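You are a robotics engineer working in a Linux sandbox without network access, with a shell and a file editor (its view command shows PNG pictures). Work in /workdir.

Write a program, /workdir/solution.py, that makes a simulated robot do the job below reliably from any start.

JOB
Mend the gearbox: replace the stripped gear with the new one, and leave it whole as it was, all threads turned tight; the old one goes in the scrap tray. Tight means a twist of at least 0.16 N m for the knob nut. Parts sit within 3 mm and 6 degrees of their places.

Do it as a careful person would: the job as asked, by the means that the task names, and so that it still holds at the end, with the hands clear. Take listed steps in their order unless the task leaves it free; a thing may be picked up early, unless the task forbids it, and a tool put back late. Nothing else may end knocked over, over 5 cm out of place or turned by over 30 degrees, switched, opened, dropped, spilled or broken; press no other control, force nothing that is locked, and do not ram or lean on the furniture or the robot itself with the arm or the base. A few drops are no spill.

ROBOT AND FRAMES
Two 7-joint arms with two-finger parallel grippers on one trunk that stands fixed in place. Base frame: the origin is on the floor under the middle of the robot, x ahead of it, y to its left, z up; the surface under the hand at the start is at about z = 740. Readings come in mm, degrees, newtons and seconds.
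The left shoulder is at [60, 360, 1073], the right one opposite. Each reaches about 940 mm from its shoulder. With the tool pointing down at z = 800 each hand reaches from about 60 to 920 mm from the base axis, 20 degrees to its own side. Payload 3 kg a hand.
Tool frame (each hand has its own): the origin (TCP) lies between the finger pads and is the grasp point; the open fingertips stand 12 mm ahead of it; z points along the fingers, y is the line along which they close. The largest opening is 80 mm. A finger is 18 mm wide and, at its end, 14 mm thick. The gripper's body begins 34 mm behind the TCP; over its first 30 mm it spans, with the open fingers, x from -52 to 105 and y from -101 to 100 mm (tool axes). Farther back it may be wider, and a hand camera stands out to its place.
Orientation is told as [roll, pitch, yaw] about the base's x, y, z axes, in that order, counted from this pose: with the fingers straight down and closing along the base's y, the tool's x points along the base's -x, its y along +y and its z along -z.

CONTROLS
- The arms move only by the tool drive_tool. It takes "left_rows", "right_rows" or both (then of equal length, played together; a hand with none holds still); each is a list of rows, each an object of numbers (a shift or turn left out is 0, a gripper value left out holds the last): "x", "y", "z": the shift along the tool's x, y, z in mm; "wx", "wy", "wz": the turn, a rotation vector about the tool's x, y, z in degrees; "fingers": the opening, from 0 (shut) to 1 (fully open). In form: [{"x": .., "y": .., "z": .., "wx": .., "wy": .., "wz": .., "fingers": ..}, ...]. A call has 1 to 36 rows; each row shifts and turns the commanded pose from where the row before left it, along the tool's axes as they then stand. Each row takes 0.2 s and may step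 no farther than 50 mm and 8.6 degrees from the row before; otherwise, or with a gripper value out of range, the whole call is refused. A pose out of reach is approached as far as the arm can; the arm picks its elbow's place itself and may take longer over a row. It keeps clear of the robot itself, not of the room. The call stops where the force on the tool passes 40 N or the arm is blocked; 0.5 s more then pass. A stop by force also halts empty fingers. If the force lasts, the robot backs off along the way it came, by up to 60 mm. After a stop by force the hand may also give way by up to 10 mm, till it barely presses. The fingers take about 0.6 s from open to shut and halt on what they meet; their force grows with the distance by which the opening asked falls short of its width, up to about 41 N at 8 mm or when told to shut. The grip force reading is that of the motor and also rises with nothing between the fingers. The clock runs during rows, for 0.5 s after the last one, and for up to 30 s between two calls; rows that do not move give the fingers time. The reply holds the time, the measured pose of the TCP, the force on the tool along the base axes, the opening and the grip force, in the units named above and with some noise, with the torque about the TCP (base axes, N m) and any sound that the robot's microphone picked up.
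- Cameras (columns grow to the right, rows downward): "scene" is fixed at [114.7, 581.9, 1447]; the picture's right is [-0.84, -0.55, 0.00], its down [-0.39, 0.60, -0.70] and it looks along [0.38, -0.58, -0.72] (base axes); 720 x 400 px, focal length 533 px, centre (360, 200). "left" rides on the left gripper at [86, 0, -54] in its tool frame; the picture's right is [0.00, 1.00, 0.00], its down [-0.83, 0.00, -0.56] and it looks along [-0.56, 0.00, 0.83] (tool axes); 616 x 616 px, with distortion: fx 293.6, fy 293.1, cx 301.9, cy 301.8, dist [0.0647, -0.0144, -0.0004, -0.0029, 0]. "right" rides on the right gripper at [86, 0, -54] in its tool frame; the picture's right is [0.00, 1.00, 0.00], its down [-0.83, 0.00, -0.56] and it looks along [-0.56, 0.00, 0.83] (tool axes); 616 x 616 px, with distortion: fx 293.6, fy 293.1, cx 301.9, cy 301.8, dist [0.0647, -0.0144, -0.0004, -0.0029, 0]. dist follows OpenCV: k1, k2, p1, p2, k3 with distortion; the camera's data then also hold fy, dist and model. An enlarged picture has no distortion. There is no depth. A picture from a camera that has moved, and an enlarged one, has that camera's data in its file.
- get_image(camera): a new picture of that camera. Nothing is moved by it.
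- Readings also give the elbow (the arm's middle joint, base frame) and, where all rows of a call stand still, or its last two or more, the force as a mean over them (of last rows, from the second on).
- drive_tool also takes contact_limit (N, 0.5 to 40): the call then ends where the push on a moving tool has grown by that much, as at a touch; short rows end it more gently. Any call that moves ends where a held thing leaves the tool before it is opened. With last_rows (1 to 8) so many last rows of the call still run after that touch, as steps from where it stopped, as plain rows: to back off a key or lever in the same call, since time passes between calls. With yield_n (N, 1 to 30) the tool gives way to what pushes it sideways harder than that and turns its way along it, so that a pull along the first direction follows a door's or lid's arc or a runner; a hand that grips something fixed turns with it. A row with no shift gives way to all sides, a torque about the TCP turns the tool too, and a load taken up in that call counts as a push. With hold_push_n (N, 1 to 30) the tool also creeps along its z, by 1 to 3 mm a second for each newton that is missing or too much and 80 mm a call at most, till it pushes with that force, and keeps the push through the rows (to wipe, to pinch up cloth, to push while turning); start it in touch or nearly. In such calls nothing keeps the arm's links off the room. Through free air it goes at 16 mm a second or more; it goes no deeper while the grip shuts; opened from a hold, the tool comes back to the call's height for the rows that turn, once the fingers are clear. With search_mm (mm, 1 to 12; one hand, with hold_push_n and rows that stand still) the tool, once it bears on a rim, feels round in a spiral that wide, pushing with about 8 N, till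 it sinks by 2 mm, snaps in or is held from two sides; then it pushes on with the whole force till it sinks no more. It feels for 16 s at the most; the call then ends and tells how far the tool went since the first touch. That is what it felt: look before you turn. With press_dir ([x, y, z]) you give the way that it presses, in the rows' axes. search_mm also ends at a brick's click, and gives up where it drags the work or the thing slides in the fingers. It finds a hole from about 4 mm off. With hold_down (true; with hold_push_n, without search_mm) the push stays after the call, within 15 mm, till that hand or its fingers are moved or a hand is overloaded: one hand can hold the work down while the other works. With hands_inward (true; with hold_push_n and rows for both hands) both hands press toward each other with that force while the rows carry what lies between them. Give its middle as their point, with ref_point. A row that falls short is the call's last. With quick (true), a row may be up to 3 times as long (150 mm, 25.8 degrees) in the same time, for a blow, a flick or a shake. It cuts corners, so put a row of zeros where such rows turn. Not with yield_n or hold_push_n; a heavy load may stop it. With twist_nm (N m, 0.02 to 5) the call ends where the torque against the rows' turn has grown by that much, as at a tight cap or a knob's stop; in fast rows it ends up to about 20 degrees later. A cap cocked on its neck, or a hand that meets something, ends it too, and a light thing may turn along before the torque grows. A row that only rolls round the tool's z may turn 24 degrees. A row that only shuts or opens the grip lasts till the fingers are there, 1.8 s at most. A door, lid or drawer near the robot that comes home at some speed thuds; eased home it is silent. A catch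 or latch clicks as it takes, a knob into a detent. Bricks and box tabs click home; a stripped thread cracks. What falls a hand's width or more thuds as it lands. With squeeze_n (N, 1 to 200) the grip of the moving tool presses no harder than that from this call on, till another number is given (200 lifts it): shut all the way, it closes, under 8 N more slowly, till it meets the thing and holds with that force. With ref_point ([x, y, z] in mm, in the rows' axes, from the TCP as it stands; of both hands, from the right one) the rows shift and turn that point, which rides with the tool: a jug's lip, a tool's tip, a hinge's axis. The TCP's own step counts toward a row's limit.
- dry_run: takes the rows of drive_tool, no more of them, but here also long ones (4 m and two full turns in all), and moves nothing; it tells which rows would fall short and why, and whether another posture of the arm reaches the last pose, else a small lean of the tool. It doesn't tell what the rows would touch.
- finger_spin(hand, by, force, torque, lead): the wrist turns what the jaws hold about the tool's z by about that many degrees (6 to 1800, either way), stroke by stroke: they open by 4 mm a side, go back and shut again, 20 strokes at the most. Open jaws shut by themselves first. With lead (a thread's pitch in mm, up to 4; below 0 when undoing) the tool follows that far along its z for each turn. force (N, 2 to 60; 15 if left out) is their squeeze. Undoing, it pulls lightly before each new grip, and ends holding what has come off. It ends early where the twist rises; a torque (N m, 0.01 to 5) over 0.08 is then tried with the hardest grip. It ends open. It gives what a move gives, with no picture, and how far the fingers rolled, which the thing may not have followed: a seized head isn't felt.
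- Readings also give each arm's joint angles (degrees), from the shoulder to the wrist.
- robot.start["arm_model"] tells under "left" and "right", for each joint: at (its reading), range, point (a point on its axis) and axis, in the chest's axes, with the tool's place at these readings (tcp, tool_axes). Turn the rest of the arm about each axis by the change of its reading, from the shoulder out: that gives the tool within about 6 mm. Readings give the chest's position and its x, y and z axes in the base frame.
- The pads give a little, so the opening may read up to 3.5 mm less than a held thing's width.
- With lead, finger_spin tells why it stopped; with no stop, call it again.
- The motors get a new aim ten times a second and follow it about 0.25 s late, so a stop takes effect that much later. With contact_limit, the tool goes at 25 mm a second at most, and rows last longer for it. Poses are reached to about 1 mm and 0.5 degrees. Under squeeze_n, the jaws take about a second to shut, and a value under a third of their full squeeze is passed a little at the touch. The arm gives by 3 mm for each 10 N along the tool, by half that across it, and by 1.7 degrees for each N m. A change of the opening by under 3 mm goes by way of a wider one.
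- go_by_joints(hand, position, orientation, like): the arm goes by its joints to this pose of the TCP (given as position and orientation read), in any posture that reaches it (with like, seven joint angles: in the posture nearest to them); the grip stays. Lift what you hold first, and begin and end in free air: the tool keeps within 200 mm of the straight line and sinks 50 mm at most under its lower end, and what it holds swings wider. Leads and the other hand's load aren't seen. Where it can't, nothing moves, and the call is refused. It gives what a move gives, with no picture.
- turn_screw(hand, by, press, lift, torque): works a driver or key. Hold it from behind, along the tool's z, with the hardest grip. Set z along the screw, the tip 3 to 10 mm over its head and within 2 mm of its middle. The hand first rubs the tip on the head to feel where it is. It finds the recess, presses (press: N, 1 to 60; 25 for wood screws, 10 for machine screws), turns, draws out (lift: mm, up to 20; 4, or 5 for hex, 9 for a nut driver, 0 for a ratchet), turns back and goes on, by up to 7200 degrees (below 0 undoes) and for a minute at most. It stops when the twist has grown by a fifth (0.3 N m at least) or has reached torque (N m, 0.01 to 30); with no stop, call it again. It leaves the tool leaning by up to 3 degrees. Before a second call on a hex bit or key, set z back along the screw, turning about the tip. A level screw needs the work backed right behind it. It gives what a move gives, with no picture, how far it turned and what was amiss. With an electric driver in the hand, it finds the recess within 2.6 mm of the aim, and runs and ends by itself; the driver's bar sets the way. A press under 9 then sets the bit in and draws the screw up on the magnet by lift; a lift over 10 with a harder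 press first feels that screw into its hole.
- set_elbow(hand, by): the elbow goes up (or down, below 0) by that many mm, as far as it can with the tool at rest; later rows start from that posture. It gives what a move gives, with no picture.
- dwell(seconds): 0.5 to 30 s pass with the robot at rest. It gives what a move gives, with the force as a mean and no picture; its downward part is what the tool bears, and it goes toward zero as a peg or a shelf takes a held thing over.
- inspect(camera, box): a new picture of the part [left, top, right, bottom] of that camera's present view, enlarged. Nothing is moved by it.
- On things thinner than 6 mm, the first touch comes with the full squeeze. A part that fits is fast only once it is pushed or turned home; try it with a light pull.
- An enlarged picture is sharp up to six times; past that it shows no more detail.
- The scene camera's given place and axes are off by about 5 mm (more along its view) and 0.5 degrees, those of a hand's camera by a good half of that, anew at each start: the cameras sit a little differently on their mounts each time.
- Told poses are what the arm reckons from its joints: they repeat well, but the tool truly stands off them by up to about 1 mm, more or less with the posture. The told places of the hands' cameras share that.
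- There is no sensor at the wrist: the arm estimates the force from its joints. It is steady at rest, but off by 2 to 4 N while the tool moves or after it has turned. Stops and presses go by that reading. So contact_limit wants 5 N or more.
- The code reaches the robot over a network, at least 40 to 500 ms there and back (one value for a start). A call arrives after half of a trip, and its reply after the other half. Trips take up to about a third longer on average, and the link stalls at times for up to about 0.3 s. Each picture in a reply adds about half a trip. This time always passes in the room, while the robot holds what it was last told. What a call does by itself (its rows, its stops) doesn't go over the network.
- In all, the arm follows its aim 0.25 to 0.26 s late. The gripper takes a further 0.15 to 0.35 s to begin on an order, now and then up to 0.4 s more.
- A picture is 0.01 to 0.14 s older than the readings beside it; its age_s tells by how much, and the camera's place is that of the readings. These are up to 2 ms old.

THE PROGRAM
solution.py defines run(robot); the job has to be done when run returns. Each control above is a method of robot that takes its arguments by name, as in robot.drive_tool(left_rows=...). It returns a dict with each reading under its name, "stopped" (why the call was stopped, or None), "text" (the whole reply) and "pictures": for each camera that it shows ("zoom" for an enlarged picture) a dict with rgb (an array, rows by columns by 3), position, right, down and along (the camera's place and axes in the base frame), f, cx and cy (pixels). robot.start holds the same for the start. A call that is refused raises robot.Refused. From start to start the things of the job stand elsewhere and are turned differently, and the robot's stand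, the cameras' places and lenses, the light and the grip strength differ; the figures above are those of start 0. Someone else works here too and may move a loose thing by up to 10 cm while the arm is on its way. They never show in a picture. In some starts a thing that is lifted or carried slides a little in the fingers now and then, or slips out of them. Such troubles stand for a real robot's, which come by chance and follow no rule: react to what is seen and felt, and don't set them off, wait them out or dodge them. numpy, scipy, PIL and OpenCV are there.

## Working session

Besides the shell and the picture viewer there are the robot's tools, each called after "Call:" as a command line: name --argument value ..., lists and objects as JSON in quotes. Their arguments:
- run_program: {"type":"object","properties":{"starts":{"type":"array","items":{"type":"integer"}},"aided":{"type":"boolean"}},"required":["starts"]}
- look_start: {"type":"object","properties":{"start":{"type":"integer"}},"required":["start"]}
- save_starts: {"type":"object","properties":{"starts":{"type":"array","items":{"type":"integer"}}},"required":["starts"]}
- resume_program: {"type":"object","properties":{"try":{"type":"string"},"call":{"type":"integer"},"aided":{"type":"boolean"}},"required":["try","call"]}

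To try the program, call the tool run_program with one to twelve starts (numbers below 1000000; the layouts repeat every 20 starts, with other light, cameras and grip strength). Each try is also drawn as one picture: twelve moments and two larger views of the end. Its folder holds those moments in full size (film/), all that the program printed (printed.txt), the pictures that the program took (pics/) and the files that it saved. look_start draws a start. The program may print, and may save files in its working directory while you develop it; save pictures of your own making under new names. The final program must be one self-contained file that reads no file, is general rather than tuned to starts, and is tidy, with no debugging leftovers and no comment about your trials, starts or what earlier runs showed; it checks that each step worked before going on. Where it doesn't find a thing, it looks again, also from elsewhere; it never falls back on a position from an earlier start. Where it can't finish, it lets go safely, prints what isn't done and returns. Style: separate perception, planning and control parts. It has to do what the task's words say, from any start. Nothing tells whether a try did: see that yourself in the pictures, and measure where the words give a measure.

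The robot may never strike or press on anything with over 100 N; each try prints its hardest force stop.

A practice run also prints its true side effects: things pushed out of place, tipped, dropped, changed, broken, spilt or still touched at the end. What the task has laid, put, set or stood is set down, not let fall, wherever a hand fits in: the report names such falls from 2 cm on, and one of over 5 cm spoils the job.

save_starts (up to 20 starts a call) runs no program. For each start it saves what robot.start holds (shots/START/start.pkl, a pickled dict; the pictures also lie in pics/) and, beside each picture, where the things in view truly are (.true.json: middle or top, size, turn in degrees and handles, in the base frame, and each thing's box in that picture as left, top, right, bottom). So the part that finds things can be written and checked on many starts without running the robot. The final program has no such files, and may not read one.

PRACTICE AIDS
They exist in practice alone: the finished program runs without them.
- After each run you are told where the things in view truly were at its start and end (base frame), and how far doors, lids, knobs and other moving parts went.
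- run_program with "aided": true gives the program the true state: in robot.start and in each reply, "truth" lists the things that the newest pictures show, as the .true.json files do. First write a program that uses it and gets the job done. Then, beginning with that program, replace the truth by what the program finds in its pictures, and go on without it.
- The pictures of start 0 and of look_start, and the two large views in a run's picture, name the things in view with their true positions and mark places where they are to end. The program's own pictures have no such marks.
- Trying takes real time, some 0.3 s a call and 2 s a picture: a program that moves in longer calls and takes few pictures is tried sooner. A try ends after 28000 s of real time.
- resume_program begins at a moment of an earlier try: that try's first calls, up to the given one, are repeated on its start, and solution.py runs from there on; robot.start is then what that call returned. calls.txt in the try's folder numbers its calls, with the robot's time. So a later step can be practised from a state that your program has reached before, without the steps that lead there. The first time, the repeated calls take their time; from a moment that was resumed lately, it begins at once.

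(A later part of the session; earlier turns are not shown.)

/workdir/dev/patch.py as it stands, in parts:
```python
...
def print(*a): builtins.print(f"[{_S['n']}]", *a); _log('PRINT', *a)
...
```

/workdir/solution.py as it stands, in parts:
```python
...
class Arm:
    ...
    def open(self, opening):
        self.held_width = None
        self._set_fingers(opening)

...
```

Call:
run_program --starts '[11010,12011,13012,14013,15014,16015,17016,18017,19018,20019]'

```text
start 11010: the program ran to its end; ended at 671 s after 451 calls; force stops 0; side effects: none; picture: runs/043_start11010/film.png
truly, at the start (base frame, mm): blue gear middle [513.0, 224.0, 789.0], turned -90.0 degrees; new gear middle [532.0, 453.0, 759.0], turned 45.0 degrees; orange gear middle [513.0, 164.0, 812.0], turned -90.0 degrees; gearbox cover middle [513.0, 200.0, 813.0], turned -90.0 degrees; knob nut middle [513.0, 280.0, 824.0], turned -90.0 degrees; knob nut middle [513.0, 120.0, 824.0], turned -90.0 degrees; stripped gear middle [513.0, 195.0, 799.0], turned -90.0 degrees; scrap tray top [566.0, 41.0, 754.0], turned -1.0 degrees; scrap tray middle [566.0, 41.0, 763.0], turned -1.0 degrees; gearbox base middle [513.0, 200.0, 786.0], turned -90.0 degrees; gearbox repair board middle [478.0, 200.0, 751.0], turned -90.0 degrees; gearbox leaflet middle [759.0, 246.0, 873.0], turned -93.0 degrees; controller leaflet middle [982.0, -105.0, 873.0], turned -90.0 degrees
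truly, at the end (base frame, mm): blue gear middle [514.0, 223.0, 789.0], turned -90.0 degrees; new gear middle [514.0, 194.0, 799.0], turned 42.0 degrees; orange gear middle [513.0, 163.0, 812.0], turned -88.0 degrees; gearbox cover middle [514.0, 199.0, 813.0], turned -90.0 degrees; knob nut middle [514.0, 279.0, 824.0], turned -53.0 degrees; knob nut middle [513.0, 119.0, 824.0], turned -19.0 degrees; stripped gear middle [555.0, 41.0, 763.0], turned -110.0 degrees; scrap tray top [566.0, 41.0, 754.0], turned -1.0 degrees; gearbox base middle [514.0, 199.0, 786.0], turned -90.0 degrees; gearbox repair board middle [478.0, 200.0, 751.0], turned -90.0 degrees; gearbox leaflet middle [759.0, 246.0, 873.0], turned -93.0 degrees; scrap tray middle [566.0, 41.0, 763.0], turned -1.0 degrees; black patch lead middle [599.0, -543.0, 743.0]; red patch lead middle [599.0, -688.0, 743.0]; black patch plug middle [699.0, -498.0, 746.0], turned -90.0 degrees
A knob nut is tight: it bears at least 0.44 N m.
A knob nut is tight: it bears at least 0.36 N m.
The gearbox is mended, and the stripped gear lies in the scrap tray.

start 12011: the program ran to its end; ended at 752 s after 540 calls; force stops 0; side effects: none; picture: runs/043_start12011/film.png
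truly, at the start (base frame, mm): blue gear middle [563.0, 124.0, 789.0], turned -90.0 degrees; new gear middle [615.0, 295.0, 759.0], turned -132.0 degrees; orange gear middle [563.0, 64.0, 812.0], turned -90.0 degrees; gearbox cover middle [563.0, 100.0, 813.0], turned -90.0 degrees; knob nut middle [563.0, 180.0, 824.0], turned -90.0 degrees; knob nut middle [563.0, 20.0, 824.0], turned -90.0 degrees; stripped gear middle [563.0, 95.0, 799.0], turned -90.0 degrees; scrap tray top [578.0, -135.0, 754.0], turned -90.0 degrees; scrap tray middle [578.0, -135.0, 763.0], turned -90.0 degrees; gearbox base middle [563.0, 100.0, 786.0], turned -90.0 degrees; gearbox repair board middle [528.0, 100.0, 751.0], turned -90.0 degrees; gearbox leaflet middle [805.0, 125.0, 873.0], turned -87.0 degrees
truly, at the end (base frame, mm): blue gear middle [564.0, 122.0, 789.0], turned -90.0 degrees; new gear middle [564.0, 93.0, 799.0], turned -114.0 degrees; orange gear middle [563.0, 62.0, 812.0], turned -93.0 degrees; gearbox cover middle [564.0, 98.0, 813.0], turned -90.0 degrees; knob nut middle [564.0, 179.0, 824.0], turned -32.0 degrees; knob nut middle [563.0, 19.0, 824.0], turned -33.0 degrees; stripped gear middle [578.0, -136.0, 763.0], turned -101.0 degrees; scrap tray top [578.0, -136.0, 754.0], turned -90.0 degrees; gearbox base middle [564.0, 99.0, 786.0], turned -90.0 degrees; gearbox repair board middle [528.0, 99.0, 751.0], turned -90.0 degrees; gearbox leaflet middle [805.0, 125.0, 873.0], turned -87.0 degrees; scrap tray middle [578.0, -136.0, 763.0], turned -90.0 degrees; black patch lead middle [648.0, -643.0, 743.0]
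Trying again to fit the new gear: it slipped out of the fingers.
A knob nut is tight: it bears at least 0.40 N m.
A knob nut is tight: it bears at least 0.38 N m.
The gearbox is mended, and the stripped gear lies in the scrap tray.

start 13012: the program ran to its end; ended at 735 s after 498 calls; force stops 0; side effects: none; picture: runs/043_start13012/film.png
truly, at the start (base frame, mm): blue gear middle [463.0, 124.0, 789.0], turned -90.0 degrees; new gear middle [558.0, 78.0, 759.0], turned -121.0 degrees; orange gear middle [463.0, 64.0, 812.0], turned -90.0 degrees; gearbox cover middle [463.0, 100.0, 813.0], turned -90.0 degrees; knob nut middle [463.0, 180.0, 824.0], turned -90.0 degrees; knob nut middle [463.0, 20.0, 824.0], turned -90.0 degrees; stripped gear middle [463.0, 95.0, 799.0], turned -90.0 degrees; scrap tray top [457.0, -71.0, 754.0], turned -12.0 degrees; scrap tray middle [457.0, -71.0, 763.0], turned -12.0 degrees; gearbox base middle [463.0, 100.0, 786.0], turned -90.0 degrees; gearbox leaflet middle [716.0, 83.0, 873.0], turned -92.0 degrees; gearbox repair board middle [428.0, 100.0, 751.0], turned -90.0 degrees; cup leaflet middle [932.0, 410.0, 873.0], turned -90.0 degrees
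truly, at the end (base frame, mm): blue gear middle [463.0, 125.0, 789.0], turned -90.0 degrees; new gear middle [463.0, 96.0, 799.0], turned -164.0 degrees; orange gear middle [463.0, 65.0, 812.0], turned -98.0 degrees; gearbox cover middle [463.0, 101.0, 813.0], turned -90.0 degrees; knob nut middle [464.0, 181.0, 824.0], turned -91.0 degrees; knob nut middle [463.0, 21.0, 824.0], turned -120.0 degrees; stripped gear middle [457.0, -72.0, 763.0], turned -121.0 degrees; scrap tray top [457.0, -71.0, 754.0], turned -12.0 degrees; gearbox base middle [463.0, 101.0, 786.0], turned -90.0 degrees; gearbox repair board middle [428.0, 100.0, 751.0], turned -90.0 degrees; gearbox leaflet middle [716.0, 83.0, 873.0], turned -92.0 degrees; scrap tray middle [457.0, -71.0, 763.0], turned -12.0 degrees; black patch lead middle [549.0, -643.0, 743.0]; black patch plug middle [649.0, -598.0, 746.0], turned -90.0 degrees
A knob nut is tight: it bears at least 0.50 N m.
A knob nut is tight: it bears at least 0.44 N m.
The gearbox is mended, and the stripped gear lies in the scrap tray.

start 14013: the program ran to its end; ended at 845 s after 481 calls; force stops 0; side effects: none; picture: runs/043_start14013/film.png
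truly, at the start (base frame, mm): blue gear middle [513.0, 124.0, 789.0], turned -90.0 degrees; new gear middle [516.0, 350.0, 759.0], turned 123.0 degrees; orange gear middle [513.0, 64.0, 812.0], turned -90.0 degrees; gearbox cover middle [513.0, 100.0, 813.0], turned -90.0 degrees; knob nut middle [513.0, 180.0, 824.0], turned -90.0 degrees; knob nut middle [513.0, 20.0, 824.0], turned -90.0 degrees; stripped gear middle [513.0, 95.0, 799.0], turned -90.0 degrees; scrap tray top [528.0, -135.0, 754.0], turned -90.0 degrees; scrap tray middle [528.0, -135.0, 763.0], turned -90.0 degrees; gearbox leaflet middle [759.0, 67.0, 873.0], turned -90.0 degrees; gearbox base middle [513.0, 100.0, 786.0], turned -90.0 degrees; gearbox repair board middle [478.0, 100.0, 751.0], turned -90.0 degrees
truly, at the end (base frame, mm): blue gear middle [513.0, 123.0, 789.0], turned -90.0 degrees; new gear middle [513.0, 93.0, 799.0], turned 113.0 degrees; orange gear middle [513.0, 62.0, 812.0], turned -91.0 degrees; gearbox cover middle [513.0, 98.0, 813.0], turned -90.0 degrees; knob nut middle [513.0, 179.0, 824.0], turned -47.0 degrees; knob nut middle [513.0, 19.0, 824.0], turned -63.0 degrees; stripped gear middle [529.0, -137.0, 763.0], turned -101.0 degrees; scrap tray top [528.0, -136.0, 754.0], turned -90.0 degrees; gearbox base middle [513.0, 99.0, 786.0], turned -90.0 degrees; gearbox repair board middle [478.0, 99.0, 751.0], turned -90.0 degrees; gearbox leaflet middle [759.0, 67.0, 873.0], turned -90.0 degrees; scrap tray middle [528.0, -136.0, 763.0], turned -90.0 degrees; black patch lead middle [598.0, -643.0, 743.0]
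A knob nut is tight: it bears at least 0.28 N m.
A knob nut is tight: it bears at least 0.34 N m.
The gearbox is mended, and the stripped gear lies in the scrap tray.

start 15014: the program ran to its end; ended at 854 s after 497 calls; force stops 0; side effects: none; picture: runs/043_start15014/film.png
truly, at the start (base frame, mm): blue gear middle [563.0, 24.0, 789.0], turned -90.0 degrees; new gear middle [544.0, 216.0, 759.0], turned -45.0 degrees; orange gear middle [563.0, -36.0, 812.0], turned -90.0 degrees; gearbox cover middle [563.0, 0.0, 813.0], turned -90.0 degrees; knob nut middle [563.0, 80.0, 824.0], turned -90.0 degrees; knob nut middle [563.0, -80.0, 824.0], turned -90.0 degrees; stripped gear middle [563.0, -5.0, 799.0], turned -90.0 degrees; scrap tray top [578.0, -235.0, 754.0], turned -90.0 degrees; scrap tray middle [578.0, -235.0, 763.0], turned -90.0 degrees; gearbox leaflet middle [807.0, 6.0, 873.0], turned -91.0 degrees; gearbox base middle [563.0, 0.0, 786.0], turned -90.0 degrees; gearbox repair board middle [528.0, 0.0, 751.0], turned -90.0 degrees
truly, at the end (base frame, mm): blue gear middle [563.0, 25.0, 789.0], turned -90.0 degrees; new gear middle [563.0, -4.0, 799.0], turned -47.0 degrees; orange gear middle [563.0, -35.0, 812.0], turned -91.0 degrees; gearbox cover middle [563.0, 1.0, 813.0], turned -90.0 degrees; knob nut middle [563.0, 81.0, 824.0], turned -125.0 degrees; knob nut middle [563.0, -79.0, 824.0], turned -125.0 degrees; stripped gear middle [571.0, -205.0, 763.0], turned -125.0 degrees; scrap tray top [578.0, -234.0, 754.0], turned -90.0 degrees; gearbox base middle [563.0, 1.0, 786.0], turned -90.0 degrees; gearbox repair board middle [528.0, 1.0, 751.0], turned -90.0 degrees; gearbox leaflet middle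 [807.0, 6.0, 873.0], turned -91.0 degrees; scrap tray middle [578.0, -234.0, 763.0], turned -90.0 degrees
A knob nut is tight: it bears at least 0.35 N m.
A knob nut is tight: it bears at least 0.29 N m.
The gearbox is mended, and the stripped gear lies in the scrap tray.

start 16015: the program ran to its end; ended at 683 s after 475 calls; force stops 0; side effects: none; picture: runs/043_start16015/film.png
truly, at the start (base frame, mm): blue gear middle [563.0, 174.0, 789.0], turned -90.0 degrees; new gear middle [499.0, 350.0, 759.0], turned -153.0 degrees; orange gear middle [563.0, 114.0, 812.0], turned -90.0 degrees; gearbox cover middle [563.0, 150.0, 813.0], turned -90.0 degrees; knob nut middle [563.0, 230.0, 824.0], turned -90.0 degrees; knob nut middle [563.0, 70.0, 824.0], turned -90.0 degrees; stripped gear middle [563.0, 145.0, 799.0], turned -90.0 degrees; scrap tray top [578.0, -85.0, 754.0], turned -90.0 degrees; gearbox base middle [563.0, 150.0, 786.0], turned -90.0 degrees; gearbox repair board middle [528.0, 150.0, 751.0], turned -90.0 degrees; scrap tray middle [578.0, -85.0, 763.0], turned -90.0 degrees; gearbox leaflet middle [813.0, 136.0, 873.0], turned -90.0 degrees
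truly, at the end (base frame, mm): blue gear middle [563.0, 173.0, 789.0], turned -91.0 degrees; new gear middle [563.0, 144.0, 799.0], turned -166.0 degrees; orange gear middle [562.0, 113.0, 812.0], turned -93.0 degrees; gearbox cover middle [563.0, 149.0, 813.0], turned -90.0 degrees; knob nut middle [563.0, 229.0, 824.0], turned -10.0 degrees; knob nut middle [562.0, 69.0, 824.0], turned -30.0 degrees; stripped gear middle [577.0, -86.0, 763.0], turned -101.0 degrees; scrap tray top [578.0, -86.0, 754.0], turned -90.0 degrees; gearbox base middle [563.0, 149.0, 786.0], turned -90.0 degrees; gearbox repair board middle [528.0, 149.0, 751.0], turned -90.0 degrees; gearbox leaflet middle [813.0, 136.0, 873.0], turned -90.0 degrees; scrap tray middle [578.0, -86.0, 763.0], turned -90.0 degrees; black patch lead middle [648.0, -593.0, 743.0]
A knob nut is tight: it bears at least 0.29 N m.
A knob nut is tight: it bears at least 0.47 N m.
The gearbox is mended, and the stripped gear lies in the scrap tray.

start 17016: the program ran to its end; ended at 745 s after 479 calls; force stops 0; side effects: none; picture: runs/043_start17016/film.png
truly, at the start (base frame, mm): blue gear middle [513.0, 24.0, 789.0], turned -90.0 degrees; new gear middle [550.0, 216.0, 759.0], turned -108.0 degrees; orange gear middle [513.0, -36.0, 812.0], turned -90.0 degrees; gearbox cover middle [513.0, 0.0, 813.0], turned -90.0 degrees; knob nut middle [513.0, 80.0, 824.0], turned -90.0 degrees; knob nut middle [513.0, -80.0, 824.0], turned -90.0 degrees; stripped gear middle [513.0, -5.0, 799.0], turned -90.0 degrees; scrap tray top [528.0, -235.0, 754.0], turned -90.0 degrees; scrap tray middle [528.0, -235.0, 763.0], turned -90.0 degrees; gearbox leaflet middle [744.0, 116.0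, 873.0], turned -89.0 degrees; gearbox base middle [513.0, 0.0, 786.0], turned -90.0 degrees; gearbox repair board middle [478.0, 0.0, 751.0], turned -90.0 degrees; cup leaflet middle [982.0, 310.0, 873.0], turned -90.0 degrees; controller leaflet middle [982.0, -305.0, 873.0], turned -90.0 degrees
truly, at the end (base frame, mm): blue gear middle [513.0, 23.0, 789.0], turned -90.0 degrees; new gear middle [513.0, -6.0, 799.0], turned -117.0 degrees; orange gear middle [513.0, -37.0, 812.0], turned -92.0 degrees; gearbox cover middle [512.0, -1.0, 813.0], turned -90.0 degrees; knob nut middle [513.0, 79.0, 824.0], turned -42.0 degrees; knob nut middle [512.0, -81.0, 824.0], turned -26.0 degrees; stripped gear middle [527.0, -235.0, 763.0], turned -100.0 degrees; scrap tray top [528.0, -236.0, 754.0], turned -90.0 degrees; gearbox base middle [513.0, -1.0, 786.0], turned -90.0 degrees; gearbox repair board middle [478.0, -1.0, 751.0], turned -90.0 degrees; gearbox leaflet middle [744.0, 116.0, 873.0], turned -89.0 degrees; scrap tray middle [528.0, -236.0, 763.0], turned -90.0 degrees
A knob nut is tight: it bears at least 0.50 N m.
A knob nut is tight: it bears at least 0.37 N m.
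The gearbox is mended, and the stripped gear lies in the scrap tray.

start 18017: the program ran to its end; ended at 841 s after 472 calls; force stops 0; side effects: none; picture: runs/043_start18017/film.png
truly, at the start (base frame, mm): blue gear middle [463.0, 124.0, 789.0], turned -90.0 degrees; new gear middle [553.0, 90.0, 759.0], turned -77.0 degrees; orange gear middle [463.0, 64.0, 812.0], turned -90.0 degrees; gearbox cover middle [463.0, 100.0, 813.0], turned -90.0 degrees; knob nut middle [463.0, 180.0, 824.0], turned -90.0 degrees; knob nut middle [463.0, 20.0, 824.0], turned -90.0 degrees; stripped gear middle [463.0, 95.0, 799.0], turned -90.0 degrees; scrap tray top [478.0, -135.0, 754.0], turned -90.0 degrees; scrap tray middle [478.0, -135.0, 763.0], turned -90.0 degrees; gearbox base middle [463.0, 100.0, 786.0], turned -90.0 degrees; gearbox leaflet middle [707.0, 134.0, 873.0], turned -88.0 degrees; gearbox repair board middle [428.0, 100.0, 751.0], turned -90.0 degrees; controller leaflet middle [932.0, -205.0, 873.0], turned -90.0 degrees
truly, at the end (base frame, mm): blue gear middle [463.0, 125.0, 789.0], turned -91.0 degrees; new gear middle [463.0, 96.0, 799.0], turned -141.0 degrees; orange gear middle [463.0, 65.0, 812.0], turned -90.0 degrees; gearbox cover middle [463.0, 101.0, 813.0], turned -90.0 degrees; knob nut middle [463.0, 181.0, 824.0], turned -120.0 degrees; knob nut middle [463.0, 21.0, 824.0], turned -62.0 degrees; stripped gear middle [479.0, -135.0, 763.0], turned -101.0 degrees; scrap tray top [478.0, -135.0, 754.0], turned -90.0 degrees; gearbox base middle [463.0, 101.0, 786.0], turned -90.0 degrees; gearbox repair board middle [428.0, 100.0, 751.0], turned -90.0 degrees; gearbox leaflet middle [707.0,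 134.0, 873.0], turned -88.0 degrees; scrap tray middle [478.0, -135.0, 763.0], turned -90.0 degrees; black patch lead middle [548.0, -643.0, 743.0]; black patch plug middle [649.0, -598.0, 746.0], turned -90.0 degrees
A knob nut is tight: it bears at least 0.50 N m.
A knob nut is tight: it bears at least 0.40 N m.
The gearbox is mended, and the stripped gear lies in the scrap tray.

start 19018: the program ran to its end; ended at 673 s after 457 calls; force stops 0; side effects: none; picture: runs/043_start19018/film.png
truly, at the start (base frame, mm): blue gear middle [513.0, 74.0, 789.0], turned -90.0 degrees; new gear middle [414.0, 206.0, 759.0], turned -153.0 degrees; orange gear middle [513.0, 14.0, 812.0], turned -90.0 degrees; gearbox cover middle [513.0, 50.0, 813.0], turned -90.0 degrees; knob nut middle [513.0, 130.0, 824.0], turned -90.0 degrees; knob nut middle [513.0, -30.0, 824.0], turned -90.0 degrees; stripped gear middle [513.0, 45.0, 799.0], turned -90.0 degrees; scrap tray top [530.0, -128.0, 754.0], turned 101.0 degrees; gearbox base middle [513.0, 50.0, 786.0], turned -90.0 degrees; scrap tray middle [530.0, -128.0, 763.0], turned 101.0 degrees; gearbox repair board middle [478.0, 50.0, 751.0], turned -90.0 degrees; gearbox leaflet middle [756.0, 15.0, 873.0], turned -92.0 degrees
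truly, at the end (base frame, mm): blue gear middle [513.0, 73.0, 789.0], turned -91.0 degrees; new gear middle [513.0, 44.0, 799.0], turned -165.0 degrees; orange gear middle [513.0, 13.0, 812.0], turned -90.0 degrees; gearbox cover middle [513.0, 48.0, 813.0], turned -90.0 degrees; knob nut middle [513.0, 129.0, 824.0], turned -45.0 degrees; knob nut middle [513.0, -31.0, 824.0], turned -3.0 degrees; stripped gear middle [530.0, -128.0, 763.0], turned -115.0 degrees; scrap tray top [530.0, -129.0, 754.0], turned 101.0 degrees; gearbox base middle [513.0, 49.0, 786.0], turned -90.0 degrees; gearbox repair board middle [478.0, 49.0, 751.0], turned -90.0 degrees; gearbox leaflet middle [756.0, 15.0, 873.0], turned -92.0 degrees; scrap tray middle [530.0, -129.0, 763.0], turned 101.0 degrees; black patch lead middle [598.0, -693.0, 743.0]
A knob nut is tight: it bears at least 0.37 N m.
A knob nut is tight: it bears at least 0.30 N m.
The gearbox is mended, and the stripped gear lies in the scrap tray.

start 20019: the program ran to its end; ended at 763 s after 510 calls; force stops 0; side effects: none; picture: runs/043_start20019/film.png
truly, at the start (base frame, mm): blue gear middle [513.0, 74.0, 789.0], turned -90.0 degrees; new gear middle [576.0, 226.0, 759.0], turned 60.0 degrees; orange gear middle [513.0, 14.0, 812.0], turned -90.0 degrees; gearbox cover middle [513.0, 50.0, 813.0], turned -90.0 degrees; knob nut middle [513.0, 130.0, 824.0], turned -90.0 degrees; knob nut middle [513.0, -30.0, 824.0], turned -90.0 degrees; stripped gear middle [513.0, 45.0, 799.0], turned -90.0 degrees; scrap tray top [528.0, -185.0, 754.0], turned -90.0 degrees; scrap tray middle [528.0, -185.0, 763.0], turned -90.0 degrees; gearbox leaflet middle [757.0, 118.0,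 873.0], turned -89.0 degrees; gearbox base middle [513.0, 50.0, 786.0], turned -90.0 degrees; gearbox repair board middle [478.0, 50.0, 751.0], turned -90.0 degrees; controller leaflet middle [982.0, -255.0, 873.0], turned -90.0 degrees; cup leaflet middle [982.0, 360.0, 873.0], turned -90.0 degrees
truly, at the end (base frame, mm): blue gear middle [514.0, 72.0, 789.0], turned -89.0 degrees; new gear middle [513.0, 43.0, 799.0], turned 93.0 degrees; orange gear middle [513.0, 12.0, 812.0], turned -88.0 degrees; gearbox cover middle [513.0, 48.0, 813.0], turned -90.0 degrees; knob nut middle [514.0, 129.0, 824.0], turned -67.0 degrees; knob nut middle [513.0, -31.0, 824.0], turned -86.0 degrees; stripped gear middle [529.0, -185.0, 763.0], turned -100.0 degrees; scrap tray top [528.0, -186.0, 754.0], turned -90.0 degrees; gearbox base middle [513.0, 49.0, 786.0], turned -90.0 degrees; gearbox repair board middle [478.0, 49.0, 751.0], turned -90.0 degrees; gearbox leaflet middle [757.0, 118.0, 873.0], turned -89.0 degrees; scrap tray middle [528.0, -186.0, 763.0], turned -90.0 degrees; black patch lead middle [598.0, -693.0, 743.0]
A knob nut is tight: it bears at least 0.32 N m.
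A knob nut is tight: it bears at least 0.36 N m.
The gearbox is mended, and the stripped gear lies in the scrap tray.
```

```bash
cd /workdir && md5sum solution.py /tmp/final_042.py && wc -l solution.py && python3 -c "import ast;ast.parse(open('solution.py').read());print('parses')"
```

```text
e3929553aff5d550d16143a2cb73987c  solution.py
e3929553aff5d550d16143a2cb73987c  /tmp/final_042.py
1943 solution.py
parses
```

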